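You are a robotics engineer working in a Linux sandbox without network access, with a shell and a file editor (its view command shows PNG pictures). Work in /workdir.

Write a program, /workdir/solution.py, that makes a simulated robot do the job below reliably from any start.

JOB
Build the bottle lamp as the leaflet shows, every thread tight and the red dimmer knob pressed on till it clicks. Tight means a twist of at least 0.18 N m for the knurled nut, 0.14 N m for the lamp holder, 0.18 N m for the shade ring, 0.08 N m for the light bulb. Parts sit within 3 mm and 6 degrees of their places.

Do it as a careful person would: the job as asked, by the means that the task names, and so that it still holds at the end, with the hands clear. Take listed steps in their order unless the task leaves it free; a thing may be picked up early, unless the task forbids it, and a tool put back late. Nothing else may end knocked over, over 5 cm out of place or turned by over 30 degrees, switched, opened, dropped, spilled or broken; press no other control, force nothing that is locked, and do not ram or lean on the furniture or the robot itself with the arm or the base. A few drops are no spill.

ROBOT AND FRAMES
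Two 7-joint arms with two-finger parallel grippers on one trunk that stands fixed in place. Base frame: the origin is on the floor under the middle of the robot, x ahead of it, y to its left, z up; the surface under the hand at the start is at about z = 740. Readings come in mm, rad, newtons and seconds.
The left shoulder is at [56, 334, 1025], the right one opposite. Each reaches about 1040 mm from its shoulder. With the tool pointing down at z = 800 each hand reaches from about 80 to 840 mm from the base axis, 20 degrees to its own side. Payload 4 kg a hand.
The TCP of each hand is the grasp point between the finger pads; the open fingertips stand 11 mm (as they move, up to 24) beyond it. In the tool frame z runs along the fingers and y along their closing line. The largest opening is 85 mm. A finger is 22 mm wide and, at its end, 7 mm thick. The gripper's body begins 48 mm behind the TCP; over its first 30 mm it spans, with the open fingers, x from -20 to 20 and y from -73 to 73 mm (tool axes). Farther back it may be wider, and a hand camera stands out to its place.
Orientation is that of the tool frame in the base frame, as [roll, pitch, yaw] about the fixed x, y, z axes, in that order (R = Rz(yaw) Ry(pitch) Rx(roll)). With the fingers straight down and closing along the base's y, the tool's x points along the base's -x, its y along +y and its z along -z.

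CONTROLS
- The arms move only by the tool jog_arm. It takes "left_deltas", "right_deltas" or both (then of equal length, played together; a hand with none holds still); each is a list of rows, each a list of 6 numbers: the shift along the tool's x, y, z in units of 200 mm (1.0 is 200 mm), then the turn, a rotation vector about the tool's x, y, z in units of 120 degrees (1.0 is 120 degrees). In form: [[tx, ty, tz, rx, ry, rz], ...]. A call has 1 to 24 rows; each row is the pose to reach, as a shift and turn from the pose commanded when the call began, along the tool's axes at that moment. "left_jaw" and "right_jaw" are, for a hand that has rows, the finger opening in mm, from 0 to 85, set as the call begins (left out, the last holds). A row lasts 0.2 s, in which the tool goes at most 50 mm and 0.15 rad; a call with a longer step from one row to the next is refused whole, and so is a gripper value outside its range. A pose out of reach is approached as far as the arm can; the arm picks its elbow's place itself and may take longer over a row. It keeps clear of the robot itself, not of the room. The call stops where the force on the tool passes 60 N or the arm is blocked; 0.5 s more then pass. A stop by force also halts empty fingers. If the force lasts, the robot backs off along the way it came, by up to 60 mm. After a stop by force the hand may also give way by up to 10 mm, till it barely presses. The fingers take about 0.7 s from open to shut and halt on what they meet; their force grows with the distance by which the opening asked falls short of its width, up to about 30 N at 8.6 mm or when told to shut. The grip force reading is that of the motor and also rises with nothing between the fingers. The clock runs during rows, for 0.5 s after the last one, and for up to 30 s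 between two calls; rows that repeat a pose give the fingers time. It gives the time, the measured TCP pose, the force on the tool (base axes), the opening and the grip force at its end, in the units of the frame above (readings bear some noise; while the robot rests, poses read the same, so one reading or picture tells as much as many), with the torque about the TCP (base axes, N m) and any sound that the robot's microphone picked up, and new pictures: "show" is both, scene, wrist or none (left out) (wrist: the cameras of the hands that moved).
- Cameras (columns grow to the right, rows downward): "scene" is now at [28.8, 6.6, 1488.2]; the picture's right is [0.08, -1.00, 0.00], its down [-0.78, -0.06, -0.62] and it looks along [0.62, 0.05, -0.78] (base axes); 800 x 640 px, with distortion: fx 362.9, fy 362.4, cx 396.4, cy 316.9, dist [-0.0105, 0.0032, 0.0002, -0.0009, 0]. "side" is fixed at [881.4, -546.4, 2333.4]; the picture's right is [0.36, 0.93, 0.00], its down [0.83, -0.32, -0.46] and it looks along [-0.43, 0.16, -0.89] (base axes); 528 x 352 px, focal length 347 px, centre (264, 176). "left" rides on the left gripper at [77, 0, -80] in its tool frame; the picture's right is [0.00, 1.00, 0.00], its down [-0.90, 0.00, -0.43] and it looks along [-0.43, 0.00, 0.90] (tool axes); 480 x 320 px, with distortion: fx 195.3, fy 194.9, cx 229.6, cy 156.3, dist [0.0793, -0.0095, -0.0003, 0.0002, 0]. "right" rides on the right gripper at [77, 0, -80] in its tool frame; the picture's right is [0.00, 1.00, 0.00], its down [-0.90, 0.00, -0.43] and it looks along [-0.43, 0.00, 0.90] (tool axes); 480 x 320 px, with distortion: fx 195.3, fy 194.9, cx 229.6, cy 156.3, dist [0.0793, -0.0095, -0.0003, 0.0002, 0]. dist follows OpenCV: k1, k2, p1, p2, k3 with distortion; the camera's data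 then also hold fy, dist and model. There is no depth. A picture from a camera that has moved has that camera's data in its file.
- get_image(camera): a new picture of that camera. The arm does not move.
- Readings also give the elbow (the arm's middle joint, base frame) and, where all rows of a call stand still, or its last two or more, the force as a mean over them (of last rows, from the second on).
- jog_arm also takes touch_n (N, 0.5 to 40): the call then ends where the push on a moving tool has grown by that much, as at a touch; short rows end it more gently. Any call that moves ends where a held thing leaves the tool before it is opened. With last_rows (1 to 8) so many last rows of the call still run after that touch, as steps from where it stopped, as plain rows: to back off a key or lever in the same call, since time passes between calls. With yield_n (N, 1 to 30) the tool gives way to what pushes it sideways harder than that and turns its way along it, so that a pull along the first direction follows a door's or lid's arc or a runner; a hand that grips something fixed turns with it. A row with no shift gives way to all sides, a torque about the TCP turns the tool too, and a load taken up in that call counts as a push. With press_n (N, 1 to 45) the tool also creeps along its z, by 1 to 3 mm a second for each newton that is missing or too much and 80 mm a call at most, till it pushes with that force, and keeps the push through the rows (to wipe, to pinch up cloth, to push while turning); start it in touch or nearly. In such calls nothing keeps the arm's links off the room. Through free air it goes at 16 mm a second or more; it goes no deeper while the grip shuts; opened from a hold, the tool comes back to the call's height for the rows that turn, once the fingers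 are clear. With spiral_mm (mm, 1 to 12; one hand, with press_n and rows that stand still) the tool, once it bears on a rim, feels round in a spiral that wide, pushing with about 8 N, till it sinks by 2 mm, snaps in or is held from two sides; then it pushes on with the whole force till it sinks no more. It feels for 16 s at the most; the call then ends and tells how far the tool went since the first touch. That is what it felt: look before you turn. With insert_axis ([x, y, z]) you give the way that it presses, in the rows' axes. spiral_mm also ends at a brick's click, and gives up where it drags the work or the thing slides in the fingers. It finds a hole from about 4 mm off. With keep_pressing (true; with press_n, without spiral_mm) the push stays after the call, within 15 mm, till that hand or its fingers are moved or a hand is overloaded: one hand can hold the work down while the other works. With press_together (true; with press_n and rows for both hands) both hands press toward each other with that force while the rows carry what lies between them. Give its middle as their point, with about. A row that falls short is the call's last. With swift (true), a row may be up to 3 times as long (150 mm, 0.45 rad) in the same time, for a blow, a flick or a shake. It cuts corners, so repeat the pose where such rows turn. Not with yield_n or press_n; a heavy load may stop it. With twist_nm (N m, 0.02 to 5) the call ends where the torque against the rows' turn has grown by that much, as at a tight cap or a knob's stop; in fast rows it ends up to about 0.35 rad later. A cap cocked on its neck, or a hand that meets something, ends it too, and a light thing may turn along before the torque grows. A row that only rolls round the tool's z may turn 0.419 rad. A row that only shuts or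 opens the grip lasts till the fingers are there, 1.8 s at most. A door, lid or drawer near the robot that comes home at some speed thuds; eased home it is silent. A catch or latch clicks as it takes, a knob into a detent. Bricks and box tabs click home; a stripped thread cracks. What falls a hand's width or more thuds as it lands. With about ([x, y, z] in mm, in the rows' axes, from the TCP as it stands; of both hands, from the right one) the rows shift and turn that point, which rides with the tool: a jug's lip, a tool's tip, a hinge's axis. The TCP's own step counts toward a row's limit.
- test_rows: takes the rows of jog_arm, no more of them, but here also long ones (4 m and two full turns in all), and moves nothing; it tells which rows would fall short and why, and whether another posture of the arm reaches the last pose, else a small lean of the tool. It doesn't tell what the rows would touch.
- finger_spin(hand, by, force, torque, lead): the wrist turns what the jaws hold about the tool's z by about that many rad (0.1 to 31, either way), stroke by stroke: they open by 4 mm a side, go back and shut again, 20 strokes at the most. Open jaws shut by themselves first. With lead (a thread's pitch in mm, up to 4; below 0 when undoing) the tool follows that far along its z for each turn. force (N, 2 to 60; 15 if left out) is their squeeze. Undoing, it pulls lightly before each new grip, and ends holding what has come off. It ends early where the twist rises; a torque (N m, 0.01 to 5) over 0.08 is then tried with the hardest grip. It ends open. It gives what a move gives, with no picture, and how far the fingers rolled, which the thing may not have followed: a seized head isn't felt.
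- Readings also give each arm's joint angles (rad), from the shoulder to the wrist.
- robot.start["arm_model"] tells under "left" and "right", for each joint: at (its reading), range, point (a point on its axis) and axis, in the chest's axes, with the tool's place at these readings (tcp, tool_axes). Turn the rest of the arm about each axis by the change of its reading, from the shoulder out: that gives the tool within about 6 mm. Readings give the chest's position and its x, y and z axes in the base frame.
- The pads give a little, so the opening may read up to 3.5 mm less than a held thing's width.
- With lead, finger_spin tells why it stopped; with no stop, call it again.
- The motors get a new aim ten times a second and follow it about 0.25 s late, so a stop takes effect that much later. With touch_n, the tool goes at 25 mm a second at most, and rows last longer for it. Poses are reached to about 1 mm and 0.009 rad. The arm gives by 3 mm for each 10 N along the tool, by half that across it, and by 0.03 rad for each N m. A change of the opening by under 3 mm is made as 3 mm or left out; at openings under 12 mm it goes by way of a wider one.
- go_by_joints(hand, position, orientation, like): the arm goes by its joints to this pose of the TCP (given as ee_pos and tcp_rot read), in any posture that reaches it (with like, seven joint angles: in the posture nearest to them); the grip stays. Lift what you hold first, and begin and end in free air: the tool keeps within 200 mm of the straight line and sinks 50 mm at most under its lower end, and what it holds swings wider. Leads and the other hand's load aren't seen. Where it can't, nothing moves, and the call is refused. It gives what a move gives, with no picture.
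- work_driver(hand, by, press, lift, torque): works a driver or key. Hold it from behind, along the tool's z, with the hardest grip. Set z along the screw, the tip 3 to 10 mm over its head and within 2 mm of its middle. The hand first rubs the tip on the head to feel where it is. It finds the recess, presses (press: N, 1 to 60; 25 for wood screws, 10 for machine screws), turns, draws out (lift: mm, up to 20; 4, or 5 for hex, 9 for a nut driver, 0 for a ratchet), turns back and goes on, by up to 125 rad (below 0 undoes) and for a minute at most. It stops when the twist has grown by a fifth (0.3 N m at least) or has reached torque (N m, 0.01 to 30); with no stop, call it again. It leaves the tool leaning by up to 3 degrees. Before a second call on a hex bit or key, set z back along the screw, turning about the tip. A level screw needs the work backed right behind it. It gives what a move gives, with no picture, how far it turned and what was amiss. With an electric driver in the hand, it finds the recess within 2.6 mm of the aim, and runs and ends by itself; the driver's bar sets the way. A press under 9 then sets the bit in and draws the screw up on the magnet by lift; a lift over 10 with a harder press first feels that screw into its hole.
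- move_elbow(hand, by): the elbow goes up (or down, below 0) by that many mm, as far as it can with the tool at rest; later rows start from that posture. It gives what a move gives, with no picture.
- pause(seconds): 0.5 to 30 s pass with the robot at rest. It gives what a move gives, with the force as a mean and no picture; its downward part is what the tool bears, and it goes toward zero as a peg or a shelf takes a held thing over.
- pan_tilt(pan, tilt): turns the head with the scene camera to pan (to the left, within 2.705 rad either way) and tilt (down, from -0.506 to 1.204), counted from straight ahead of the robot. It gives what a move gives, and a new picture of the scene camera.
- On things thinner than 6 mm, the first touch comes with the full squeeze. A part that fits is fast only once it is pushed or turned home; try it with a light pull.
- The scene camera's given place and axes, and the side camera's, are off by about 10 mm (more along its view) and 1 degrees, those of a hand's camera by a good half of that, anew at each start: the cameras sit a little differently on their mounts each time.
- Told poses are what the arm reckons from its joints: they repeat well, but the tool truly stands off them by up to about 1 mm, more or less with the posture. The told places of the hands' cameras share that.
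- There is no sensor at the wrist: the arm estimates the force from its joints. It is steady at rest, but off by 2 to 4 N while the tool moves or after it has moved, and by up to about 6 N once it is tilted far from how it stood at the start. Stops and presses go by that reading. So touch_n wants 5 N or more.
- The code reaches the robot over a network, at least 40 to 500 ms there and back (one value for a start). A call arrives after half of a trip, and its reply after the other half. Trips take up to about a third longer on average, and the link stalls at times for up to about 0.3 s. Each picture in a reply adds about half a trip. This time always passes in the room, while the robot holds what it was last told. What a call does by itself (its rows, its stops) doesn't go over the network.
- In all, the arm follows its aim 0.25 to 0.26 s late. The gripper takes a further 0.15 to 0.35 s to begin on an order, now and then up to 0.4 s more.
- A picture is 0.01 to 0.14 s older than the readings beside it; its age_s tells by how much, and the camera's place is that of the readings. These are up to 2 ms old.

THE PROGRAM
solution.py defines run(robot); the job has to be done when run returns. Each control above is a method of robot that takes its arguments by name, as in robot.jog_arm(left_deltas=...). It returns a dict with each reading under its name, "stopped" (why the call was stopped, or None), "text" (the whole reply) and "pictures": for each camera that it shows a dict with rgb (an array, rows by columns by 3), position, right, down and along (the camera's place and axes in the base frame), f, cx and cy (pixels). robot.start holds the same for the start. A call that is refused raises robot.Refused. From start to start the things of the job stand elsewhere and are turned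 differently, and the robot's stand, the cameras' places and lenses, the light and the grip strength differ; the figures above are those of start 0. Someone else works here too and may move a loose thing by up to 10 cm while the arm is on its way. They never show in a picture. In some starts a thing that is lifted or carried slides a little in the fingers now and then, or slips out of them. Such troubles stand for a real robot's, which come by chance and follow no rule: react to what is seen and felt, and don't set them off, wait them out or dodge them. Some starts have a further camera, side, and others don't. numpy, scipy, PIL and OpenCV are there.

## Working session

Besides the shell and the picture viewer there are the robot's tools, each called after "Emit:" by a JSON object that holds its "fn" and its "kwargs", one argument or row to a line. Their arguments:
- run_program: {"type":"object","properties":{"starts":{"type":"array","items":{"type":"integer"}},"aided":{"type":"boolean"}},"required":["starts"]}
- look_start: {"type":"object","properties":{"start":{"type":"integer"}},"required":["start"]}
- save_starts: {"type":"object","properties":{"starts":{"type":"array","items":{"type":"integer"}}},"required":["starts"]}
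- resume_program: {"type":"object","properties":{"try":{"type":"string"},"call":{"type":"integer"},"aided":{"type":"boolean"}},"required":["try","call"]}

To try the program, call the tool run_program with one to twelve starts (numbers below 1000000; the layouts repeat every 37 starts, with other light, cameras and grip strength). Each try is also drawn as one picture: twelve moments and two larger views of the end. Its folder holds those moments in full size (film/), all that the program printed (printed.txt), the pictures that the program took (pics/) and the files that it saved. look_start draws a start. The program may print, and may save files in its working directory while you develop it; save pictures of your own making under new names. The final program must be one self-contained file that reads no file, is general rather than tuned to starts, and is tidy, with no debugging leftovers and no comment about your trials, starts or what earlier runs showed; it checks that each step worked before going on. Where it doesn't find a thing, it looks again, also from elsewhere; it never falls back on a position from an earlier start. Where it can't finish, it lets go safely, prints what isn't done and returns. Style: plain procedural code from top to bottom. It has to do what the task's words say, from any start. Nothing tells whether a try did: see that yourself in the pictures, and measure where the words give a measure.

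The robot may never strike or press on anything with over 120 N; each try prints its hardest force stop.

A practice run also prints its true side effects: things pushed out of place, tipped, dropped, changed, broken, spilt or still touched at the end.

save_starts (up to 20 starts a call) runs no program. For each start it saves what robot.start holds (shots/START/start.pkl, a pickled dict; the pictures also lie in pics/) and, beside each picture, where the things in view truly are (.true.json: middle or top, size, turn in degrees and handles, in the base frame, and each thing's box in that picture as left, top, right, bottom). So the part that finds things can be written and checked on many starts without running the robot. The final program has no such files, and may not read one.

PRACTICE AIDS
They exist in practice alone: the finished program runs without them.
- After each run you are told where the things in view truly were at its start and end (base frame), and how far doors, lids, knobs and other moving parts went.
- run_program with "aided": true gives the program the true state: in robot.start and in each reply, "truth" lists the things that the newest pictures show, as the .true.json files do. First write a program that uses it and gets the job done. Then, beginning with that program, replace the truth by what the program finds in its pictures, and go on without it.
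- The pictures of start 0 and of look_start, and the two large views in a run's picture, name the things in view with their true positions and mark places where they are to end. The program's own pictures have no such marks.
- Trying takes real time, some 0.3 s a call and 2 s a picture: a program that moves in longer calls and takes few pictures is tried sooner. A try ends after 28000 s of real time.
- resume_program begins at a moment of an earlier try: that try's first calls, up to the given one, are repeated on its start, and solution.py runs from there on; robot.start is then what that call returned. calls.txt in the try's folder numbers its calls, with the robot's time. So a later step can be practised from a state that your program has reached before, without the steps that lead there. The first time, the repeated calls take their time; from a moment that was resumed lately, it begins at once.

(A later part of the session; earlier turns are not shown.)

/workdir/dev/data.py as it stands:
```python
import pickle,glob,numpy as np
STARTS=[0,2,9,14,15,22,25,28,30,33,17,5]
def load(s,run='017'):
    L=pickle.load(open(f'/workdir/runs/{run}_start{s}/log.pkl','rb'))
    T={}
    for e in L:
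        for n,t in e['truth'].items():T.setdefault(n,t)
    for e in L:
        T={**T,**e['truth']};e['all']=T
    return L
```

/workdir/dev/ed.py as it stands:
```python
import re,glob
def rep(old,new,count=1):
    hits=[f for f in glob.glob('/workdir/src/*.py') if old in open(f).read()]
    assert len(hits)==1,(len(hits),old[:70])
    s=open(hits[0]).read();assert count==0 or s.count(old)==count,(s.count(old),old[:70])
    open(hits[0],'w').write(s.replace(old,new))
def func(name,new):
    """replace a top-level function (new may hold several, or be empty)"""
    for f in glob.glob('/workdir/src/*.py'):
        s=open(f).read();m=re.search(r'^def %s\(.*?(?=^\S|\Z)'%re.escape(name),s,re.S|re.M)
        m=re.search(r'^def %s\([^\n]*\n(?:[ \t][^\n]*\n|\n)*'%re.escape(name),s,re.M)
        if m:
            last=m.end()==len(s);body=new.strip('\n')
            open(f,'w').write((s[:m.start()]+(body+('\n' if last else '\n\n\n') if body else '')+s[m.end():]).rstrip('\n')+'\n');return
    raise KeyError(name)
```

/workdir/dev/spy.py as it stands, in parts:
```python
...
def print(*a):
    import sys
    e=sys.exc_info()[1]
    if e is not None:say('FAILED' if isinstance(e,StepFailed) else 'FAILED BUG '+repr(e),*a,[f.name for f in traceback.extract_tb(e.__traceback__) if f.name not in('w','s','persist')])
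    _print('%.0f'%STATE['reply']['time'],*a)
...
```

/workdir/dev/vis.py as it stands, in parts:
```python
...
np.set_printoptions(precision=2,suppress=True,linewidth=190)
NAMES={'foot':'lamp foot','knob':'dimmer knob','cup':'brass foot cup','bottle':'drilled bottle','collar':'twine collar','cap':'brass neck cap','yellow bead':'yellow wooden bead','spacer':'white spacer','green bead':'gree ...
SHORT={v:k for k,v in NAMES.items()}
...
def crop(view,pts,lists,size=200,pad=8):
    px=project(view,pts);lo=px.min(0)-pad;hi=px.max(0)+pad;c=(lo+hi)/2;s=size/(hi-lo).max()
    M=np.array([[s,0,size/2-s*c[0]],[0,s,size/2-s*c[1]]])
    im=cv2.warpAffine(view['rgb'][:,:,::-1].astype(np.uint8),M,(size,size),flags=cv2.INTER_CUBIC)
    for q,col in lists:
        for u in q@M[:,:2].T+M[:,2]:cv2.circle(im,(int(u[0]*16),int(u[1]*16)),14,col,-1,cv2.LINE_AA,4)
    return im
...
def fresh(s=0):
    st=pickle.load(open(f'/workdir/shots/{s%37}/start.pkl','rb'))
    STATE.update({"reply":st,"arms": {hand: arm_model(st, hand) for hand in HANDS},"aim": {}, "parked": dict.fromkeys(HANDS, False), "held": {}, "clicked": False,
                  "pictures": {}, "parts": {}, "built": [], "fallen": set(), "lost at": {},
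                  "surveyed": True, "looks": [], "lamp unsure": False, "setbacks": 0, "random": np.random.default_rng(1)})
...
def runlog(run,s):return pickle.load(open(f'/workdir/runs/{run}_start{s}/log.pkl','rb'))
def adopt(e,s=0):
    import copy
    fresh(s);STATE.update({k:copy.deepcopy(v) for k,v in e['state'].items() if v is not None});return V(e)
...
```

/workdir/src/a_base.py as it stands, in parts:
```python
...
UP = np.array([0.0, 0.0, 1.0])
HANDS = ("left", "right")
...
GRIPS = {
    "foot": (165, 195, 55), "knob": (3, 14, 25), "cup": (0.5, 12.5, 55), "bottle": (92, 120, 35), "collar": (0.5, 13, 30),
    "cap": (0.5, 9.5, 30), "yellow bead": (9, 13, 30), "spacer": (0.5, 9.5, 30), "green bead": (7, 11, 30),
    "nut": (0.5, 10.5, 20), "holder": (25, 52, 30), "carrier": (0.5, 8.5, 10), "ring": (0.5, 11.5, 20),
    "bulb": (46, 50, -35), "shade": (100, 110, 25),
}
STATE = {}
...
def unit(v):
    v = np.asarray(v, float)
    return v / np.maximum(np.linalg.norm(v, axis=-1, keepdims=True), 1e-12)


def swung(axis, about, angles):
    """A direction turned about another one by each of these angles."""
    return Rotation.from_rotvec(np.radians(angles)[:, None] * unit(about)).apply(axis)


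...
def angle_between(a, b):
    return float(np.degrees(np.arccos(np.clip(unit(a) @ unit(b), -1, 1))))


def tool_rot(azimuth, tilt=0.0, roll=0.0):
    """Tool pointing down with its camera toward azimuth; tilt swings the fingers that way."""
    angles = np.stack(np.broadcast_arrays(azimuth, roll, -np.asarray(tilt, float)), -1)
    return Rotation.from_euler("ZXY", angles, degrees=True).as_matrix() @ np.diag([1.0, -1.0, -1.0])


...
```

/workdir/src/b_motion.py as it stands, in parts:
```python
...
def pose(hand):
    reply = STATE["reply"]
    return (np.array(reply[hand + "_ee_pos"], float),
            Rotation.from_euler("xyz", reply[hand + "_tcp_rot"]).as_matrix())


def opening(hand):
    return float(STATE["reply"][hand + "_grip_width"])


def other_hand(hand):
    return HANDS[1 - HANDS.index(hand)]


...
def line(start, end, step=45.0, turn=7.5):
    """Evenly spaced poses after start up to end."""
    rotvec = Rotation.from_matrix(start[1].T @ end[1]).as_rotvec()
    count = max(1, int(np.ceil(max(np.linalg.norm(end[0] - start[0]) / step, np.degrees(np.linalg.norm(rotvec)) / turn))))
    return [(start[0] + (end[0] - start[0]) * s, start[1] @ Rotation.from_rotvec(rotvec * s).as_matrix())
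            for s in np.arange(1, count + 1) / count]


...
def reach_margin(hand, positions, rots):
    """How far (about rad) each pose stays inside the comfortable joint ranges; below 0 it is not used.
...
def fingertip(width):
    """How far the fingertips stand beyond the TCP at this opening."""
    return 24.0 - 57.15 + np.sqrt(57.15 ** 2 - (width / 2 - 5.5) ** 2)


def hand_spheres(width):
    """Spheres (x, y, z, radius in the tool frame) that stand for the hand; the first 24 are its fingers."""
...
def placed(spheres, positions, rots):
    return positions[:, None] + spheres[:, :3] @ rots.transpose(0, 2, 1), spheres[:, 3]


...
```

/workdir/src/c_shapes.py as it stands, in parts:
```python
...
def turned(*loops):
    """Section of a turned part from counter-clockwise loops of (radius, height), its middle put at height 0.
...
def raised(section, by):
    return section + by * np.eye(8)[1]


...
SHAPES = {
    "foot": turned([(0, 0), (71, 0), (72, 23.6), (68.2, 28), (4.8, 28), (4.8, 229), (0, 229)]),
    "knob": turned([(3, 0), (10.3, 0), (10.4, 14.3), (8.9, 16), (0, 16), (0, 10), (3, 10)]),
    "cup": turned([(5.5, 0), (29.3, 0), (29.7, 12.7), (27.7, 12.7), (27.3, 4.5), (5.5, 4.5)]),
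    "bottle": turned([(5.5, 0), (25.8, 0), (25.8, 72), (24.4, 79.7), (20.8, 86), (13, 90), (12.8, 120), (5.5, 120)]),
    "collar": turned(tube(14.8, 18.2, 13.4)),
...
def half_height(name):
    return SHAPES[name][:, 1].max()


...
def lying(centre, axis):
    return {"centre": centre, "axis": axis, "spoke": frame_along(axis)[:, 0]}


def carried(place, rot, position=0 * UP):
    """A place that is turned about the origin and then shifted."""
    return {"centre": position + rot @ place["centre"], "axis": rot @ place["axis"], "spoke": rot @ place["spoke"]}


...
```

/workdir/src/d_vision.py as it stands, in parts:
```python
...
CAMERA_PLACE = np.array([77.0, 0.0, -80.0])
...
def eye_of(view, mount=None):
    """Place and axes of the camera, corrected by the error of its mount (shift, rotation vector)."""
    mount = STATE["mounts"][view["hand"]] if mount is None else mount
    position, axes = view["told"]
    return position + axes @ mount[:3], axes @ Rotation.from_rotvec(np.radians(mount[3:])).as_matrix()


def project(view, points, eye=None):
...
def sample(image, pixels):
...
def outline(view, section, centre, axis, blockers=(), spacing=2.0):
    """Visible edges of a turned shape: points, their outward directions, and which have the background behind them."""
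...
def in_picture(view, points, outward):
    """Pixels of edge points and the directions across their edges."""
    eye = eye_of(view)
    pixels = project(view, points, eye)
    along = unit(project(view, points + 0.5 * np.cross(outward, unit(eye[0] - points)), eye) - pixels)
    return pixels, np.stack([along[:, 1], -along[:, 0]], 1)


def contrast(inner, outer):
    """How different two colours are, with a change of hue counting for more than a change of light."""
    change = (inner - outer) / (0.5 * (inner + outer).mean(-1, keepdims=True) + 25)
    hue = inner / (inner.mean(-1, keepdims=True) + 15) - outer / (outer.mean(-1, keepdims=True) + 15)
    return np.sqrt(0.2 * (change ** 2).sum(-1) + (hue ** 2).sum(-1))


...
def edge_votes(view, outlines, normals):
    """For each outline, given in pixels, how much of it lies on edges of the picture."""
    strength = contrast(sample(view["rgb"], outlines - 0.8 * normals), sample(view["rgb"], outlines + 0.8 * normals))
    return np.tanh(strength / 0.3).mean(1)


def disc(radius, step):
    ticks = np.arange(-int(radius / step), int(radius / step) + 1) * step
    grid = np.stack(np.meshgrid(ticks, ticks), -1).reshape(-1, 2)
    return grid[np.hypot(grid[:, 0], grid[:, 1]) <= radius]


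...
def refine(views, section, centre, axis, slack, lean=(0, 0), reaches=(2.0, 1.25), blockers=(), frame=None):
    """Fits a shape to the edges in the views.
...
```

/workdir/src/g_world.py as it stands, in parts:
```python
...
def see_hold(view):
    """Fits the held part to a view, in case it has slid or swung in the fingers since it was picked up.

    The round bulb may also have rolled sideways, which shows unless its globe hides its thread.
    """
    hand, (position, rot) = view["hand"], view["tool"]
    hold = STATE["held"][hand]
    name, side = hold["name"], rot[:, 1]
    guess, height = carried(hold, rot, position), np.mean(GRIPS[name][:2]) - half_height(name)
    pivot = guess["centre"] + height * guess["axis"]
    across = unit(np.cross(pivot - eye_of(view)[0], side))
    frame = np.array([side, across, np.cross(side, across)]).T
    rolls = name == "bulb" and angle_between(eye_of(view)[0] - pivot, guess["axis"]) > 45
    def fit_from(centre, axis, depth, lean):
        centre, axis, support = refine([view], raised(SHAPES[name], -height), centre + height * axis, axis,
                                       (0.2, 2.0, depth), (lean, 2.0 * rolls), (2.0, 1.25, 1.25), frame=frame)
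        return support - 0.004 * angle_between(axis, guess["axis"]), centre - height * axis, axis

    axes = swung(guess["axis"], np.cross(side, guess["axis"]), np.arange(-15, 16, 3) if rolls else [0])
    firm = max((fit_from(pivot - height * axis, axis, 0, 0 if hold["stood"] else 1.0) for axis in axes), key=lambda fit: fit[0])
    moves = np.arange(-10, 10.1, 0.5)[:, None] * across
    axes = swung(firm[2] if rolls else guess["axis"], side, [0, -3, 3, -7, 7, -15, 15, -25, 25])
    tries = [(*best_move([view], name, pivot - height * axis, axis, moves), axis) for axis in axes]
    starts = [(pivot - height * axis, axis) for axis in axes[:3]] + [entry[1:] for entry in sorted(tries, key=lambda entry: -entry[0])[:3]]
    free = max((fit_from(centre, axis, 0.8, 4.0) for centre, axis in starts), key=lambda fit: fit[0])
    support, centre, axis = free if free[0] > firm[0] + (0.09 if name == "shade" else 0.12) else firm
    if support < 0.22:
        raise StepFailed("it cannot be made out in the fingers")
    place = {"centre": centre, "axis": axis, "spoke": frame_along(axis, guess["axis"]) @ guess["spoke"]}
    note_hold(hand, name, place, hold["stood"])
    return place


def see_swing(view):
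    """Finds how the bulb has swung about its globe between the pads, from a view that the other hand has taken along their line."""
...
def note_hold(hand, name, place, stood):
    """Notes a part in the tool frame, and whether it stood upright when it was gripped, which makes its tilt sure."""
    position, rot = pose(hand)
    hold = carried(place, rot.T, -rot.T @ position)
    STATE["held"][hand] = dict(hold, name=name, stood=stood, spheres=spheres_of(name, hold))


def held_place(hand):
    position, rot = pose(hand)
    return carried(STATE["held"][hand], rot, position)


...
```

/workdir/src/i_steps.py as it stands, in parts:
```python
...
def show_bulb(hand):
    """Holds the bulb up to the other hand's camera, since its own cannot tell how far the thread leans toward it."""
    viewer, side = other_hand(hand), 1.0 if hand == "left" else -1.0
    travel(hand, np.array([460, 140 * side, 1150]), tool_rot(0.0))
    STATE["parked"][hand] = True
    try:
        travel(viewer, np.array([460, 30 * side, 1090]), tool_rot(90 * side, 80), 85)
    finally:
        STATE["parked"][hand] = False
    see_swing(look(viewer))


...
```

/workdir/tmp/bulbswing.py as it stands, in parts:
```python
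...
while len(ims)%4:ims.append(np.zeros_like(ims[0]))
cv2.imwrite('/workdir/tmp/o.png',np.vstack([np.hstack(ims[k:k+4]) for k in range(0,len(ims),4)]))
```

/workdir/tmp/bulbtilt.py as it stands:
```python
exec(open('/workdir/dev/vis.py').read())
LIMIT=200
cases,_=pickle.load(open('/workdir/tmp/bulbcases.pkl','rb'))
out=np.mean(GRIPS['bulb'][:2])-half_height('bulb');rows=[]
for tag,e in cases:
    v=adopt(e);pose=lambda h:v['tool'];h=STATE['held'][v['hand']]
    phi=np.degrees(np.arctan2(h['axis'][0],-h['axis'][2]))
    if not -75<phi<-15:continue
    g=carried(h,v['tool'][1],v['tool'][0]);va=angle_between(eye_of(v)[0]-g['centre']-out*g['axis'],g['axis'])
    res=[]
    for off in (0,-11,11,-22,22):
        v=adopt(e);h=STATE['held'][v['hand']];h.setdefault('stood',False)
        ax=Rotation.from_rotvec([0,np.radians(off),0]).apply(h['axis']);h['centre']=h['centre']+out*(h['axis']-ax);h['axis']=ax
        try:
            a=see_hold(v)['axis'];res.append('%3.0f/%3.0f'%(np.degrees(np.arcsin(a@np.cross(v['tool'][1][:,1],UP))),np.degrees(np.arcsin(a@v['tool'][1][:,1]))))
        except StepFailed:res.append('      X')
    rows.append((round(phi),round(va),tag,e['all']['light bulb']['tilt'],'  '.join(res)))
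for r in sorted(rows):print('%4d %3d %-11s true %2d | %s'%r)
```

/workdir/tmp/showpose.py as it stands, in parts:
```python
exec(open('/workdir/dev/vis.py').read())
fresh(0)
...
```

```bash
cd /workdir && export OMP_NUM_THREADS=1 OPENBLAS_NUM_THREADS=1; for s in 135 2 15 28; do echo == $s; grep -E "see_swing|see_hold|FAIL|failed|plan_grasp|NOTE" runs/035_start$s/detail.txt | cut -c1-210 | sed 's/  */ /g; s/array//; s/np.float[0-9]*//g; s/\(0\.[0-9][0-9]\)[0-9]*/\1/g'; done; cat > tmp/swingview.py <<'E'
exec(open('/workdir/dev/vis.py').read())
ims=[]
for a in sys.argv[1:]:
    run,s=a.split(':')
    for e in runlog(run,s):
        if 'other' not in e:continue
        v=adopt(e);(P,w)=e['other'];pose=lambda h:P;opening=lambda h:w;h=other_hand(v['hand'])
        see_swing(v);pl=held_place(h);d=P[1]@STATE['dev'][0]
        p,o,_=outline(v,SHAPES['bulb'],pl['centre']+d,pl['axis'],(),3.0)
        im=crop(v,p,[(project(v,p),(0,0,255))],170,10)
        cv2.putText(im,'%s %.0f/%d s%.2f'%(s,angle_between(pl['axis'],UP),e['all']['light bulb']['tilt'],STATE['dev'][1]),(2,12),0,0.42,(0,255,255),1);ims.append(im)
while len(ims)%8:ims.append(np.zeros_like(ims[0]))
cv2.imwrite('/workdir/tmp/o.png',np.vstack([np.hstack(ims[k:k+8]) for k in range(0,len(ims),8)]))
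E
python3 tmp/swingview.py 035:135 035:2 035:15 035:28
```

```text
== 135
 95 plan_grasp plan_placing right merit -3.5 phi -70 tool [1. 1. 0.] jaw 58 
 100 plan_grasp plan_placing right merit -2.5 phi -60 tool [-3. 0. 0.] jaw 58 
 124 see_swing (([ 1. , -0. , -0.4]), 0.81, (0.61)) 1.7 deg err [-0.1 -0.2 0.2] tilt 62(61) | prior err [-0.3 -0.2 -0.1] tilt 60(61)
 138 see_hold bulb moved [-0.4 -0.2 -0.3] 0.5 deg err [-0.4 -0.8 -0.2] tilt 1(2) | prior err [-0.6 -0.6 -0.6] tilt 0(2)
 169 plan_grasp plan_placing left merit -2.1 phi -60 tool [-176. 11. 0.] jaw 58 
 207 see_swing (([-1.9, 0. , -0.8]), 0.53, (0.40)) 1.6 deg err [ 0. 1. -0.5] tilt 58(58) | prior err [ 0.2 1. -0.2] tilt 60(58)
 218 see_hold bulb moved [-0.8 1.6 -0.6] 6.7 deg err [ 0.7 -0. 1. ] tilt 7(5) | prior err [-0.9 0.2 0. ] tilt 0(5)
 246 plan_grasp plan_placing right merit -4.1 phi -50 tool [169. 21. -0.] jaw 58 
 284 see_swing (([-0.6, -0. , -1.6]), 0.76, (0.65)) 0.9 deg err [-0.4 1.9 0.6] tilt 51(51) | prior err [-0.5 1.9 0.4] tilt 50(51)
 296 see_hold bulb moved [-0.9 1.6 0.2] 7.7 deg err [-0.4 0.1 0.6] tilt 7(6) | prior err [ 1.1 -0.9 0. ] tilt 0(6) SLID
 322 plan_grasp plan_placing right merit -2.0 phi 40 tool [-28. -31. -0.] jaw 58 
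 348 see_swing (([-0.5, 0. , 0.7]), 0.92, (0.65)) 0.9 deg err [0.2 0.3 0.3] tilt 39(41) | prior err [0. 0.3 0.5] tilt 40(41)
 359 see_hold bulb moved [0.2 0.1 0.2] 0.0 deg err [0.1 0.5 0.3] tilt 0(2) | prior err [-0. 0.3 0.3] tilt 0(2)
== 2
 87 plan_grasp plan_placing left merit -16.2 phi -70 tool [-119. 1. 9.] jaw 58 
 123 see_swing (([-0.2, -0. , -0.1]), 0.54, (0.34)) 0.2 deg err [ 0.4 -0.2 -0.2] tilt 70(70) | prior err [ 0.4 -0.2 -0.2] tilt 70(70)
 136 see_hold bulb moved [0.1 0.1 0.1] 0.3 deg err [-0. 0.3 -0.6] tilt 0(1) | prior err [-0.1 0.4 -0.4] tilt 0(1)
 138 see_hold bulb moved [-0. -0.1 0. ] 0.5 deg err [ 1.6 1.8 -0.2] tilt 1(0) !! | prior err [ 1.7 1.7 -0.2] tilt 0(0) SLID
 138 line_up failed the lamp is not where it was
 160 plan_grasp plan_placing left merit -2.7 phi -70 tool [-179. 1. 0.] jaw 58 
 183 see_swing (([-0.5, 0. , -0.3]), 0.57, (0.34)) 0.5 deg err [0.2 1.2 0.7] tilt 70(71) | prior err [0.2 1.2 0.8] tilt 70(71)
 193 see_hold bulb moved [-0.1 0.7 -0. ] 3.7 deg err [ 0.6 -0. -0.2] tilt 4(3) | prior err [-0.1 0.2 -0.2] tilt 0(3)
 193 line_up failed the lamp is not where it was
 206 plan_grasp plan_placing right merit -2.3 phi -30 tool [97. 41. 0.] jaw 58 
 237 see_swing (([-0.1, 0. , 0.4]), 0.79, (0.56)) 1.2 deg err [ 0.6 -0.3 0.9] tilt 32(31) | prior err [ 0.4 -0.3 0.8] tilt 30(31)
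 250 see_hold bulb moved [-0.4 -0.1 1.1] 0.7 deg err [ 0.6 0.1 -0.3] tilt 0(1) | prior err [-0.3 0.2 0.4] tilt 0(1)
 262 see_hold bulb moved [-0.3 -0.1 -0.3] 1.0 deg err [0.2 0.8 0.1] tilt 1(0) | prior err [ 0.1 0.7 -0.3] tilt 0(0)
 282 plan_grasp plan_placing left merit -1.0 phi 50 tool [-39. -21. -0.] jaw 58 
 310 see_swing (([-1. , 0. , 1.4]), 0.57, (0.31)) 1.3 deg err [1.8 0.8 0.6] tilt 49(50) | prior err [1.6 0.8 0.9] tilt 50(50)
 320 see_hold bulb moved [ 0. -0.1 0. ] 0.0 deg err [ 0.6 -0.6 1.1] tilt 0(2) | prior err [ 0.5 -0.5 1.1] tilt 0(2)
== 15
 94 plan_grasp plan_placing right merit -31.7 phi 120 tool [-8. 12. 19.] jaw 58 
 128 see_swing (([ 6.4, -0. , 1.1]), 0.40, (0.51)) 33.7 deg err [6.4 2.9 6.5] tilt 154(114) !! | prior err [0.7 2.9 1.1] tilt 120(114) !!
 128 line_up failed it cannot go onto the lamp as it is held
 146 plan_grasp plan_placing left merit -21.5 phi 100 tool [ 13. -30. 0.] jaw 58 
 157 plan_grasp plan_placing left merit -0.0 phi -70 tool [-163. 1. 0.] jaw 58 
 187 see_swing (([ 1.5, -0. , 1.3]), 0.64, (0.37)) 43.8 deg err [-1.3 1.7 1.4] tilt 114(117) | prior err [-0.9 1.7 -8.6] tilt 70(117) !!
 187 line_up failed it cannot go onto the lamp as it is held
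 208 plan_grasp plan_placing left merit -4.2 phi -60 tool [-169. 11. 0.] jaw 58 
 232 see_swing (([-1. , 0. , 0.1]), 0.55, (0.42)) 0.9 deg err [ 0.4 -0.6 1.2] tilt 61(61) | prior err [ 0.2 -0.6 1. ] tilt 60(61)
 242 see_hold bulb moved [-0. 0.2 -0. ] 0.8 deg err [ 0.6 0.3 -0.2] tilt 0(0) | prior err [ 0.3 0.3 -0.2] tilt 0(0)
 259 plan_grasp plan_placing left merit -0.0 phi 60 tool [ 20. -11. 0.] jaw 58 
 283 see_swing (([-1. , -0. , -0.4]), 0.66, (0.42)) 1.7 deg err [0.7 0.5 0.5] tilt 59(61) | prior err [0.5 0.5 0.9] tilt 60(61)
 293 see_hold bulb moved [ 0.2 -0. 0.2] 0.0 deg err [ 0.8 -0.3 0.9] tilt 0(2) | prior err [ 0.7 -0. 0.8] tilt 0(2)
== 28
 81 plan_grasp plan_setting left merit -44.0 phi 80 tool [-178. -44. 8.] jaw 44 
 148 plan_grasp plan_placing right merit -1.5 phi -50 tool [-38. 9. 0.] jaw 58 
 175 see_swing (([-2.9, 0. , 1.4]), 0.70, (0.52)) 0.9 deg err [-0.7 -0.2 1. ] tilt 51(50) | prior err [-0.8 -0.2 0.8] tilt 50(50)
 189 see_hold bulb moved [-1.5 0.5 0.8] 5.8 deg err [-0.3 1.1 0.2] tilt 6(1) !! | prior err [-0.5 -0.5 -0.4] tilt 0(1)
 209 plan_grasp plan_placing right merit -1.6 phi -60 tool [139. 11. 0.] jaw 58 
 232 see_swing (([-1.5, -0. , 2.3]), 0.79, (0.55)) 1.9 deg err [-0.5 0.2 0.6] tilt 61(61) | prior err [-0.7 0.2 0.2] tilt 60(61)
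 245 see_hold bulb moved [-1.2 0.1 1.5] 1.2 deg err [0.7 0.1 1. ] tilt 1(1) | prior err [-1.2 0.3 0.7] tilt 0(1)
 245 line_up failed the lamp is not where it was
 266 plan_grasp plan_placing left merit -2.6 phi -30 tool [-99. 41. 0.] jaw 58 
 299 see_swing (([-0.9, 0. , 0.5]), 0.35, (0.32)) 0.0 deg err [0.2 1.5 0.2] tilt 30(31) | prior err [0.2 1.5 0.2] tilt 30(31)
 309 see_hold bulb moved [-0.2 1.2 -0.2] 4.5 deg err [0.2 0.5 0. ] tilt 4(4) | prior err [-0.9 0.6 -0.2] tilt 0(4)
 330 plan_grasp plan_placing right merit -0.0 phi 60 tool [ 57. -11. 0.] jaw 58 
 364 see_swing (([-1.8, -0. , 0.5]), 0.78, (0.48)) 0.6 deg err [1.3 0.6 0.1] tilt 60(61) | prior err [1.2 0.6 0.2] tilt 60(61)
 374 see_hold bulb moved [-1.6 0. -0. ] 3.3 deg err [-0.4 0. -0.1] tilt 3(2) | prior err [-0.1 0.8 1.3] tilt 0(2)
```

View /workdir/tmp/o.png

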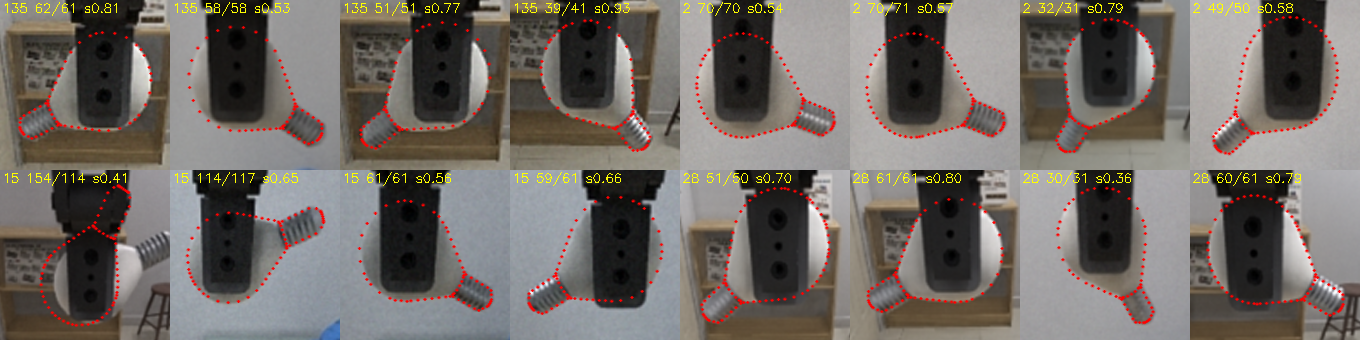

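```bash
cd /workdir && export OMP_NUM_THREADS=1 OPENBLAS_NUM_THREADS=1; cat > tmp/e3.py <<'E'
exec(open('/workdir/dev/ed.py').read())
func('see_swing','''
def see_swing(view):
    """Finds how the bulb has swung about its globe between the pads, from a view that the other hand has taken along their line."""
    hand = other_hand(view["hand"])
    guess, (position, rot) = held_place(hand), pose(hand)
    out, tips = np.mean(GRIPS["bulb"][:2]) - half_height("bulb"), position[2] - fingertip(opening(hand))
    section, globe = raised(SHAPES["bulb"], -out), guess["centre"] + out * guess["axis"]
    near = position + 27 * rot[:, 1] * np.sign((eye_of(view)[0] - position) @ rot[:, 1])
    finger = [(*near[:2], radius, tips + above, tips + 200) for radius, above in ((13, -2), (21, 35))]
    moves, tries = disc(7.0, 1.0) @ rot[:, ::2].T, []
    for axis in swung(guess["axis"], rot[:, 1], np.arange(-60, 61, 3)):
        points, outward, _ = outline(view, section, globe, axis, finger)
        weights = np.where((globe - points) @ axis > 27, 1.0, 0.4)
        pixels, normals = project(view, points + moves[:, None]), in_picture(view, points, outward)[1]
        strength = contrast(sample(view["rgb"], pixels - 0.8 * normals), sample(view["rgb"], pixels + 0.8 * normals))
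        votes = (np.tanh(strength / 0.2) - 0.2) @ weights
        tries.append((votes.max(), globe + moves[votes.argmax()], axis))
    fits = [refine([view], section, centre, axis, (2, 2, 0), (0, 4), blockers=finger, frame=rot[:, [2, 0, 1]])
            for _, centre, axis in sorted(tries, key=lambda entry: -entry[0])[:1]]
    seen, axis, support = fits[0]
    STATE["dev"] = (rot.T @ (seen - globe), support, max(t[0] for t in tries))
    if support > 0.3:
        note_hold(hand, "bulb", lying(globe - out * axis, axis), True)
''')
E
python3 tmp/e3.py; cat > tmp/swingtest.py <<'E'
exec(open('/workdir/dev/vis.py').read())
out=np.mean(GRIPS['bulb'][:2])-half_height('bulb');rng=np.random.default_rng(0)
for a in sys.argv[1:]:
    run,s=a.split(':')
    for k,e in enumerate(runlog(run,s)):
        if 'other' not in e:continue
        (P,w)=e['other'];pose=lambda h:P;opening=lambda h:w;res=[]
        for off,sh,roll in ((0,0,0),(-25,0,0),(25,0,0),(12,4,8),(-12,-4,-8)):
            v=adopt(e);hand=other_hand(v['hand']);h=STATE['held'][hand]
            ax=Rotation.from_rotvec([0,np.radians(off),0]).apply(h['axis']);ax=unit(ax+[0,np.radians(roll),0]);h['centre']=h['centre']+out*(h['axis']-ax)+sh*np.array([.6,0,.8]);h['axis']=ax
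            see_swing(v);ax=STATE['held'][hand]['axis'];res.append('%4.0f s%.2f'%(np.degrees(np.arctan2(ax[0],-ax[2])),STATE['dev'][1]))
        print(a,k,'true',e['all']['light bulb']['tilt'],'|',' '.join(res))
E
time python3 tmp/swingtest.py 035:135 035:2 035:15 035:28
```

```text
035:135 13 true 61 |  -62 s0.81  -62 s0.82  -61 s0.80  -62 s0.86  -60 s0.84
035:135 17 true 58 |  -58 s0.53  -59 s0.52  -58 s0.51  -54 s0.48  -58 s0.58
035:135 21 true 51 |  -51 s0.78  -51 s0.81  -51 s0.78  -52 s0.66  -51 s0.82
035:135 25 true 41 |   39 s0.92   39 s0.93   39 s0.93   39 s0.78   41 s0.86
035:2 12 true 70 |  -70 s0.54  -70 s0.54  -70 s0.54  -68 s0.53  -72 s0.58
035:2 17 true 71 |  -70 s0.49  -69 s0.50  -69 s0.51  -67 s0.49  -70 s0.57
035:2 21 true 31 |  -31 s0.78  -31 s0.79  -31 s0.78  -31 s0.70  -31 s0.77
035:2 26 true 50 |   49 s0.55   49 s0.56   49 s0.55   46 s0.44   52 s0.53
035:15 12 true 114 |   77 s0.48  118 s0.64   76 s0.50   80 s0.45  115 s0.65
035:15 16 true 117 | -114 s0.65 -107 s0.37 -114 s0.64 -112 s0.45 -115 s0.54
035:15 19 true 61 |  -61 s0.57  -60 s0.59  -62 s0.55  -60 s0.47  -62 s0.67
035:15 23 true 61 |   64 s0.57   59 s0.67   59 s0.68   61 s0.59   62 s0.61
035:28 15 true 50 |  -51 s0.73  -51 s0.65  -51 s0.71  -52 s0.65  -51 s0.73
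035:28 19 true 61 |  -62 s0.74  -62 s0.74  -62 s0.75  -62 s0.63  -60 s0.83
035:28 23 true 31 |  -31 s0.43  -31 s0.44  -29 s0.45  -34 s0.33  -31 s0.69
035:28 27 true 61 |   60 s0.79   60 s0.78   60 s0.80   60 s0.66   58 s0.76
real	0m16.529s
user	0m15.789s
sys	0m0.154s
```

```bash
cd /workdir && export OMP_NUM_THREADS=1 OPENBLAS_NUM_THREADS=1; cat > tmp/e3.py <<'E'
exec(open('/workdir/dev/ed.py').read())
func('see_swing','''
def see_swing(view):
    """Finds how the bulb has swung about its globe between the pads, from a view that the other hand has taken along their line."""
    hand = other_hand(view["hand"])
    guess, (position, rot) = held_place(hand), pose(hand)
    out, toward = np.mean(GRIPS["bulb"][:2]) - half_height("bulb"), np.sign((eye_of(view)[0] - position) @ rot[:, 1])
    section, globe = raised(SHAPES["bulb"], -out), guess["centre"] + out * guess["axis"]
    x, y, z = position + rot @ [0, 27 * toward, fingertip(opening(hand))]
    finger, moves, tries = [(x, y, 13, z - 2, z + 200), (x, y, 21, z + 35, z + 200)], disc(7.0, 1.0) @ rot[:, ::2].T, []
    for axis in swung(guess["axis"], rot[:, 1], np.arange(-60, 61, 4)):
        points, outward, _ = outline(view, section, globe, axis, finger)
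        votes = len(points) * (edge_votes(view, project(view, points + moves[:, None]), in_picture(view, points, outward)[1]) - 0.1)
        tries.append((votes.max(), globe + moves[votes.argmax()], axis))
    fits = [refine([view], section, centre, axis, (2, 2, 0), (0, 4), blockers=finger, frame=rot[:, [2, 0, 1]])
            for _, centre, axis in [tries[len(tries) // 2]] + sorted(tries, key=lambda entry: -entry[0])[:9]]
    seen, axis, support = max(fits, key=lambda fit: fit[2] - 0.002 * angle_between(fit[1], guess["axis"]))
    STATE["dev"] = (rot.T @ (seen - globe), support, max(t[0] for t in tries))
    if support > 0.3:
        note_hold(hand, "bulb", lying(globe - out * axis, axis), True)
''')
E
python3 tmp/e3.py; time python3 tmp/swingtest.py 035:135 035:2 035:15 035:28
```

```text
035:135 13 true 61 |  -61 s0.82  -62 s0.81  -61 s0.80  -62 s0.87  -60 s0.84
035:135 17 true 58 |  -60 s0.56  -58 s0.54  -60 s0.55  -54 s0.48  -58 s0.61
035:135 21 true 51 |  -51 s0.83  -51 s0.81  -51 s0.80  -53 s0.66  -51 s0.86
035:135 25 true 41 |   39 s0.92   39 s0.93   39 s0.93   39 s0.71   41 s0.87
035:2 12 true 70 |  -70 s0.54  -70 s0.54  -70 s0.54  -68 s0.53  -72 s0.58
035:2 17 true 71 |  -70 s0.50  -69 s0.54  -70 s0.49  -68 s0.50  -70 s0.57
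035:2 21 true 31 |  -32 s0.78  -31 s0.79  -31 s0.79  -31 s0.74  -31 s0.78
035:2 26 true 50 |   49 s0.55   49 s0.55   48 s0.56   51 s0.47   52 s0.54
035:15 12 true 114 |  118 s0.65  118 s0.68  118 s0.65  119 s0.64  115 s0.67
035:15 16 true 117 | -114 s0.64 -107 s0.37 -114 s0.64 -110 s0.56 -114 s0.64
035:15 19 true 61 |  -62 s0.57  -60 s0.59  -62 s0.58  -63 s0.50  -62 s0.67
035:15 23 true 61 |   58 s0.68   59 s0.67   59 s0.68   57 s0.60   63 s0.62
035:28 15 true 50 |  -51 s0.73  -51 s0.68  -51 s0.71  -51 s0.68  -51 s0.74
035:28 19 true 61 |  -62 s0.75  -62 s0.74  -62 s0.74  -63 s0.60  -60 s0.83
035:28 23 true 31 |  -29 s0.47  -29 s0.46  -29 s0.46  -32 s0.45  -31 s0.69
035:28 27 true 61 |   60 s0.81   59 s0.79   59 s0.77   61 s0.75   58 s0.76
real	0m24.887s
user	0m23.702s
sys	0m0.142s
```

```bash
cd /workdir && export OMP_NUM_THREADS=1 OPENBLAS_NUM_THREADS=1; cat > tmp/holdview.py <<'E'
exec(open('/workdir/dev/vis.py').read())
ims=[];out=np.mean(GRIPS['bulb'][:2])-half_height('bulb')
for a in sys.argv[1:]:
    run,s=a.split(':')
    for k,e in enumerate(runlog(run,s)):
        if 'line_up' not in e['ctx'] or e['step']not in('bulb','knob') or not e['state']['held']:continue
        v=adopt(e);pose=lambda h:v['tool'];h=STATE['held'][v['hand']]
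        if h['name']!='bulb':continue
        g=carried(h,v['tool'][1],v['tool'][0]);phi=np.degrees(np.arctan2(h['axis'][0],-h['axis'][2]))
        pl=see_hold(v);side=v['tool'][1][:,1]
        p,o,_=outline(v,SHAPES['bulb'],pl['centre'],pl['axis'],(),3.0)
        im=crop(v,p,[(project(v,p),(0,0,255))],170,10)
        t='%s:%d %.0f %.0f/%.0f t%d'%(s,k,phi,np.degrees(np.arcsin(pl['axis']@np.cross(side,UP))),np.degrees(np.arcsin(pl['axis']@side)),e['all']['light bulb']['tilt'])
        cv2.putText(im,t,(2,165),0,0.42,(0,255,255),1);ims.append(im)
while len(ims)%8:ims.append(np.zeros_like(ims[0]))
cv2.imwrite('/workdir/tmp/o.png',np.vstack([np.hstack(ims[k:k+8]) for k in range(0,len(ims),8)]))
E
python3 tmp/holdview.py 035:135 035:2 035:15 035:28
```

```text
(no output)
```

View /workdir/tmp/o.png

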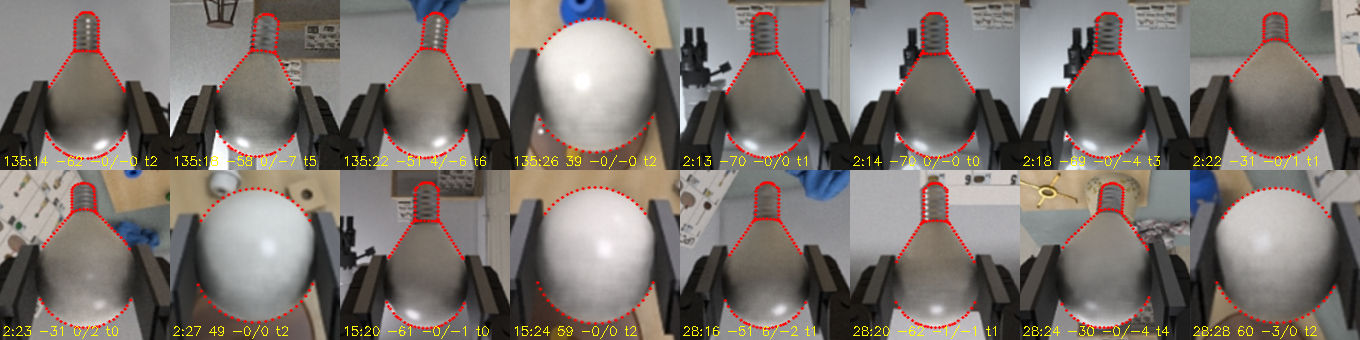

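```bash
cd /workdir && awk '$1>=60 && $1<=210' runs/035_start15/detail.txt | cut -c1-170 | sed 's/  */ /g' | grep -v "look #"; python3 - <<'E'
exec(open('/workdir/dev/vis.py').read())
L=runlog('035',15);ims=[]
for k in (13,14,15):
    e=L[k];v=adopt(e);t=e['all']['light bulb'];print(k,e['ctx'],t['centre'],t['tilt'],t.get('yaw'))
    c=np.array(t['centre'],float);ims.append(crop(v,c+np.array([[x,y,z] for x in(-50,50) for y in(-50,50) for z in(-20,20)]),[],260,0))
cv2.imwrite('/workdir/tmp/o.png',np.hstack(ims))
E
```

```text
 79 inspect foot score 0.79 err [-0.5 -0.8 0.5] tilt 0(0) 
 90 find_shaft True 51.5 at -120 -120.0 
 90 STEP bulb
 94 inspect bulb score 0.86 err [1.1 1.9 2. ] tilt 107(99) !! 
 94 plan_grasp plan_placing right merit -31.7 phi 120 tool [-8. 12. 19.] jaw 58 
 111 track True bulb score 0.67 err [1. 1.8 2.2] tilt 108(99) !! 
 117 grip True w 40.7 
 128 see_swing (array([ 6.4, -0. , 1.1]), 0.4058727264404297, np.float64(0.5174567103385925)) 33.7 deg err [6.4 2.9 6.5] tilt 154(114) !! | prior err [0.7 2.9 1.1] til
 128 line_up failed it cannot go onto the lamp as it is held
 144 set_down right 
 144 STEP bulb
 146 inspect bulb score 0.71 err [ 3.6 -0.4 3.6] tilt 130(118) !! 
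 146 plan_grasp plan_placing left merit -21.5 phi 100 tool [ 13. -30. 0.] jaw 58 
 157 track True bulb score 0.49 err [ 1.4 -1.3 -9.2] tilt 71(118) !! 
 157 plan_grasp plan_placing left merit -0.0 phi -70 tool [-163. 1. 0.] jaw 58 
 165 track True bulb score 0.43 err [ 1.2 -1.4 -9.2] tilt 71(118) !! 
 171 grip True w 40.7 
 187 see_swing (array([ 1.5, -0. , 1.3]), 0.648730097590266, np.float32(0.37229446)) 43.8 deg err [-1.3 1.7 1.4] tilt 114(117) | prior err [-0.9 1.7 -8.6] tilt 70(1
 187 line_up failed it cannot go onto the lamp as it is held
 201 jog_arm {'touch_n': 6.0} stopped in row 9 (left hand): the force on the tool changed by as much as was asked [] [492.0, 42.4, 782.3] F [-1.2, 0.8, 2.1] w 40.
 206 set_down left 
 206 STEP bulb
 208 inspect bulb score 0.81 err [ 0.4 -0. 0.8] tilt 71(71) 
 208 plan_grasp plan_placing left merit -4.2 phi -60 tool [-169. 11. 0.] jaw 58 
13 ['inspect', 'look_at'] [483.0, 16.0, 775.0] 118 61.0
14 ['pick'] [483.0, 16.0, 775.0] 118 61.0
15 ['pick'] [483.0, 16.0, 775.0] 118 61.0
```

View /workdir/tmp/o.png

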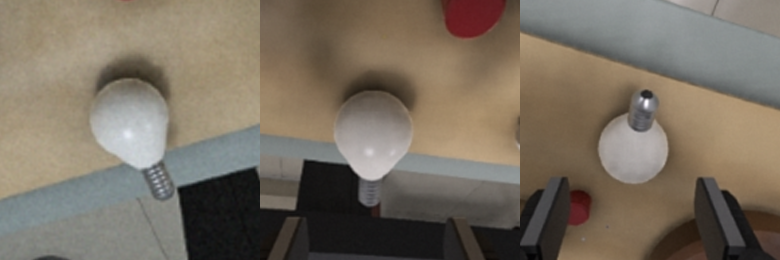

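```bash
cd /workdir && export OMP_NUM_THREADS=1 OPENBLAS_NUM_THREADS=1; sed -n 1,50p src/b_motion.py; cat > tmp/e4.py <<'E'
exec(open('/workdir/dev/ed.py').read())
rep('np.array([460, 140 * side, 1150]), tool_rot(0.0))','np.array([460, 140 * side, 1150]), tool_rot(0, 0, -12 * side))')
rep('''    The round bulb may also have rolled sideways, which shows unless its globe hides its thread.
''','''    The round bulb may also have rolled sideways, which shows unless its globe hides its thread; its swing is left to see_swing.
''')
rep('''    axes = swung(firm[2] if rolls else guess["axis"], side, [0, -3, 3, -7, 7, -15, 15, -25, 25])
''','''    axes = [firm[2]] if name == "bulb" else swung(guess["axis"], side, [0, -3, 3, -7, 7, -15, 15, -25, 25])
''')
rep('fit_from(centre, axis, 0.8, 4.0) for','fit_from(centre, axis, 0.8, 4.0 * (name != "bulb")) for')
E
python3 tmp/e4.py; python3 - <<'E'
exec(open('/workdir/dev/vis.py').read())
fresh(0)
for hand,side in zip(HANDS,(1,-1)):
    p=np.array([460,140*side,1150.]);r=tool_rot(0,0,-12*side);q=np.array([460,30*side,1090.]);r2=tool_rot(90*side,80);eye=q+r2@CAMERA_PLACE
    print(reach_margin(hand,p[None],r[None]),reach_margin(other_hand(hand),q[None],r2[None]),angle_between(eye-p-7*r[:,2],r[:,1]))
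    a,ra=placed(hand_spheres(42),p[None],r[None]);b,rb=placed(hand_spheres(85),q[None],r2[None])
    print('gap',(np.linalg.norm(a[0][:,None]-b[0][None],axis=-1)-ra[:,None]-rb[None]).min(),'lowest',(b[0][:,2]-rb).min())
E
python3 tmp/holdview.py 035:135 035:28 >/dev/null; sed -i 's/if not -75<phi<-15:continue/if not -75<phi<95:continue/; s/for off in (0,-11,11,-22,22)/for off in (0,)/' tmp/bulbtilt.py; python3 tmp/bulbtilt.py | awk '{printf "%s %s t%s %s%s | ", $1,$3,$5,$7,$8} NR%6==0{print ""}'
```

```text
# ---------------------------------------------------------------- the robot's calls

def call(control, **arguments):
    """Calls the robot, keeps its readings, and notices a click, a catch letting go, or a part leaving the fingers."""
    reply = getattr(STATE["robot"], control)(**arguments)
    if "left_ee_pos" in reply:
        STATE["reply"] = reply
    for sound in re.findall("snap|click|pop", " ".join(re.findall("^heard.*", reply["text"], re.M))):
        STATE["clicked"] = sound != "pop"
    for hand, hold in list(STATE["held"].items()):
        if opening(hand) < grip_width(hold["name"]) / 2 or hand + " hand): the held thing left" in (reply["stopped"] or ""):
            del STATE["held"][hand]
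            STATE["fallen"].add(hold["name"])
            STATE["lost at"][hold["name"]] = pose(hand)[0]
            raise StepFailed("it slipped out of the fingers")
    return reply


def pose(hand):
    reply = STATE["reply"]
    return (np.array(reply[hand + "_ee_pos"], float),
            Rotation.from_euler("xyz", reply[hand + "_tcp_rot"]).as_matrix())


def opening(hand):
    return float(STATE["reply"][hand + "_grip_width"])


def other_hand(hand):
    return HANDS[1 - HANDS.index(hand)]


def jog(hand, poses, jaw=None, **options):
    """Plays up to 24 poses, each a position and an orientation, in one call."""
    origin, axes = STATE["aim"].get(hand) or pose(hand)
    rows = [np.r_[axes.T @ (p - origin) / 200.0,
                  Rotation.from_matrix(axes.T @ r).as_rotvec() / np.radians(120)].tolist() for p, r in poses]
    options[hand + "_deltas"] = rows
    if jaw is not None:
        options[hand + "_jaw"] = float(np.clip(jaw, 0, 85))
    STATE["aim"][hand] = None
    reply = call("jog_arm", **options)
    position, rot = pose(hand)
    arrived = (np.linalg.norm(position - poses[-1][0]) < 2.5 and not reply["stopped"] and "press_n" not in options
               and Rotation.from_matrix(rot.T @ poses[-1][1]).magnitude() < 0.025)
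    STATE["aim"][hand] = poses[-1] if arrived else None
    return arrived


[0.38] [0.29] 0.12828610309203065
gap 85.76090480000525 lowest 1047.516019776117
[0.38] [0.29] 179.87171389690798
gap 85.76090480000525 lowest 1047.516019776117
-70 031:13#88 t1 -0/-1 | -70 032:58#74 t3 -0/-2 | -70 032:71#70 t2 1/1 | -70 021:19#71 t5 1/3 | -70 022:29#71 t1 -1/-1 | -70 022:32#71 t2 -1/-2 | 
-70 021:6#81 t2 0/0 | -70 022:23#68 t3 -0/-2 | -70 030:34#122 t1 -1/1 | -70 022:23#73 t1 -1/-4 | -70 032:52#71 t8 1/-0 | -60 032:70#70 t2 -0/1 | 
-50 022:27#72 t1 0/1 | -50 032:68#70 t0 -1/7 | -50 032:65#71 t8 1/-8 | -50 022:18#69 t1 0/-1 | -50 022:31#74 t1 0/0 | -50 021:20#74 t0 -1/-1 | 
-40 021:33#71 t3 1/4 | -40 022:11#68 t5 -0/-4 | -40 021:15#71 t1 -0/1 | -40 032:40#70 t1 -1/2 | -40 021:25#68 t2 -0/2 | -40 022:16#74 t2 1/-1 | 
-40 032:47#69 t3 -1/1 | -40 031:0#102 t1 -1/1 | -40 032:45#68 t1 0/0 | -40 022:24#74 t1 0/1 | -30 021:28#77 t10 -0/-9 | -30 031:5#91 t2 1/-2 | 
-30 031:36#89 t4 0/-3 | -30 021:30#73 t5 1/6 | -30 032:44#68 t1 0/-1 | -30 021:12#68 t1 -0/1 | -30 031:35#88 t3 1/2 | -30 031:0#88 t9 0/8 | 
-30 022:21#70 t1 0/2 | 30 020:8#71 t3 -0/-0 | 30 020:1#76 t1 -0/0 | 30 020:3#75 t2 0/-0 | 30 020:15#81 t9 1/0 | 30 020:7#68 t1 -0/0 | 
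40 020:15#71 t154 -0/-0 | 50 020:17#68 t2 -1/-0 | 50 020:10#71 t3 -1/-0 | 60 020:22#74 t1 0/0 | 70 032:41#76 t2 -0/-0 | 70 032:46#71 t2 0/-0 | 
70 021:26#68 t0 -0/0 | 70 020:4#79 t2 1/-0 | 80 021:14#79 t7 -1/-0 | 90 031:2#88 t2 -0/3 | 
```

```bash
cd /workdir && export OMP_NUM_THREADS=1 OPENBLAS_NUM_THREADS=1; sed -i 's/np.array(\[460, 140 \* side, 1150\])/np.array([460, 140 * side, 1165])/; s/np.array(\[460, 30 \* side, 1090\])/np.array([460, 30 * side, 1105])/' src/i_steps.py; cat > tmp/bulbroll.py <<'E'
exec(open('/workdir/dev/vis.py').read())
cases,_=pickle.load(open('/workdir/tmp/bulbcases.pkl','rb'))
for s in (135,2,15,28):
    cases+=[('035:%d#%d'%(s,k),e) for k,e in enumerate(runlog('035',s)) if 'line_up' in e['ctx'] and e['state']['held']]
out=np.mean(GRIPS['bulb'][:2])-half_height('bulb')
def shape(r,n=6.8):return turned([(0, 0), (2.7, 0), (r, r-2.9), (r, 19), (n, 19.5),*[(21.15 * np.cos(angle), 47.85 + 21.15 * np.sin(angle)) for angle in np.radians(np.arange(-30, 80, 15))], (0, 69)])
R=(5.4,5.6,5.8,6.0,6.2);E=[]
for tag,e in cases:
    v=adopt(e);pose=lambda h:v['tool'];h=STATE['held'][v['hand']]
    phi=np.degrees(np.arctan2(h['axis'][0],-h['axis'][2]))
    if not -75<phi<-15:continue
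    res=[]
    for r in R:
        SHAPES['bulb']=shape(r);v=adopt(e);STATE['held'][v['hand']]['stood']=True
        res.append(np.degrees(np.arcsin(see_hold(v)['axis']@v['tool'][1][:,1])))
    t=e['all']['light bulb']['tilt'];d=np.abs(res)-t;E.append(d)
    if np.ptp(res)>2 or np.abs(d).max()>2.6:print(round(phi),tag,t,np.round(res,1))
E=np.array(E);print(len(E),np.sqrt((E**2).mean(0)),(E>2.5).sum(0))
E
time python3 tmp/bulbroll.py
```

```text
-50 022:18#69 1 [ 1.8 -1.7 -1.4 -0.3  0.1]
-30 022:21#70 1 [-0.8 -0.5  2.   1.3  0.9]
-70 022:23#73 1 [-3.7 -3.7 -3.7 -2.8 -2. ]
-70 030:34#122 1 [3.1 2.7 0.7 1.2 1.5]
-40 031:0#102 1 [ 1.1  0.8  0.6  0.3 -1.2]
-30 031:5#91 2 [-3.  -2.7 -0.8 -1.8 -1.6]
-40 032:40#70 1 [2.9 2.6 2.3 0.1 1.7]
-40 032:45#68 1 [-2.3 -2.2  0.4  0.  -0.8]
-70 032:52#71 8 [ 2.8 -0.7  2.4  2.   1. ]
-70 032:58#74 3 [-3.8  2.9  2.9 -2.4 -2.6]
-50 032:68#70 0 [1.8 1.6 7.1 1.3 0.7]
-51 035:135#22 6 [-0.2 -7.1 -6.5 -6.5 -6.5]
-70 035:2#14 0 [-0.8 -0.5  1.2  0.4  0.8]
-69 035:2#18 3 [-0.2 -3.9 -3.6 -3.1 -2.7]
-61 035:15#20 0 [-1.6 -1.3 -0.8  0.5 -0.3]
-30 035:28#24 4 [-1.7 -4.4 -4.5 -4.3 -3.5]
49 [1.8  1.56 1.61 1.23 1.28] [1 1 2 0 0]
real	1m29.067s
user	1m26.879s
sys	0m0.479s
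```

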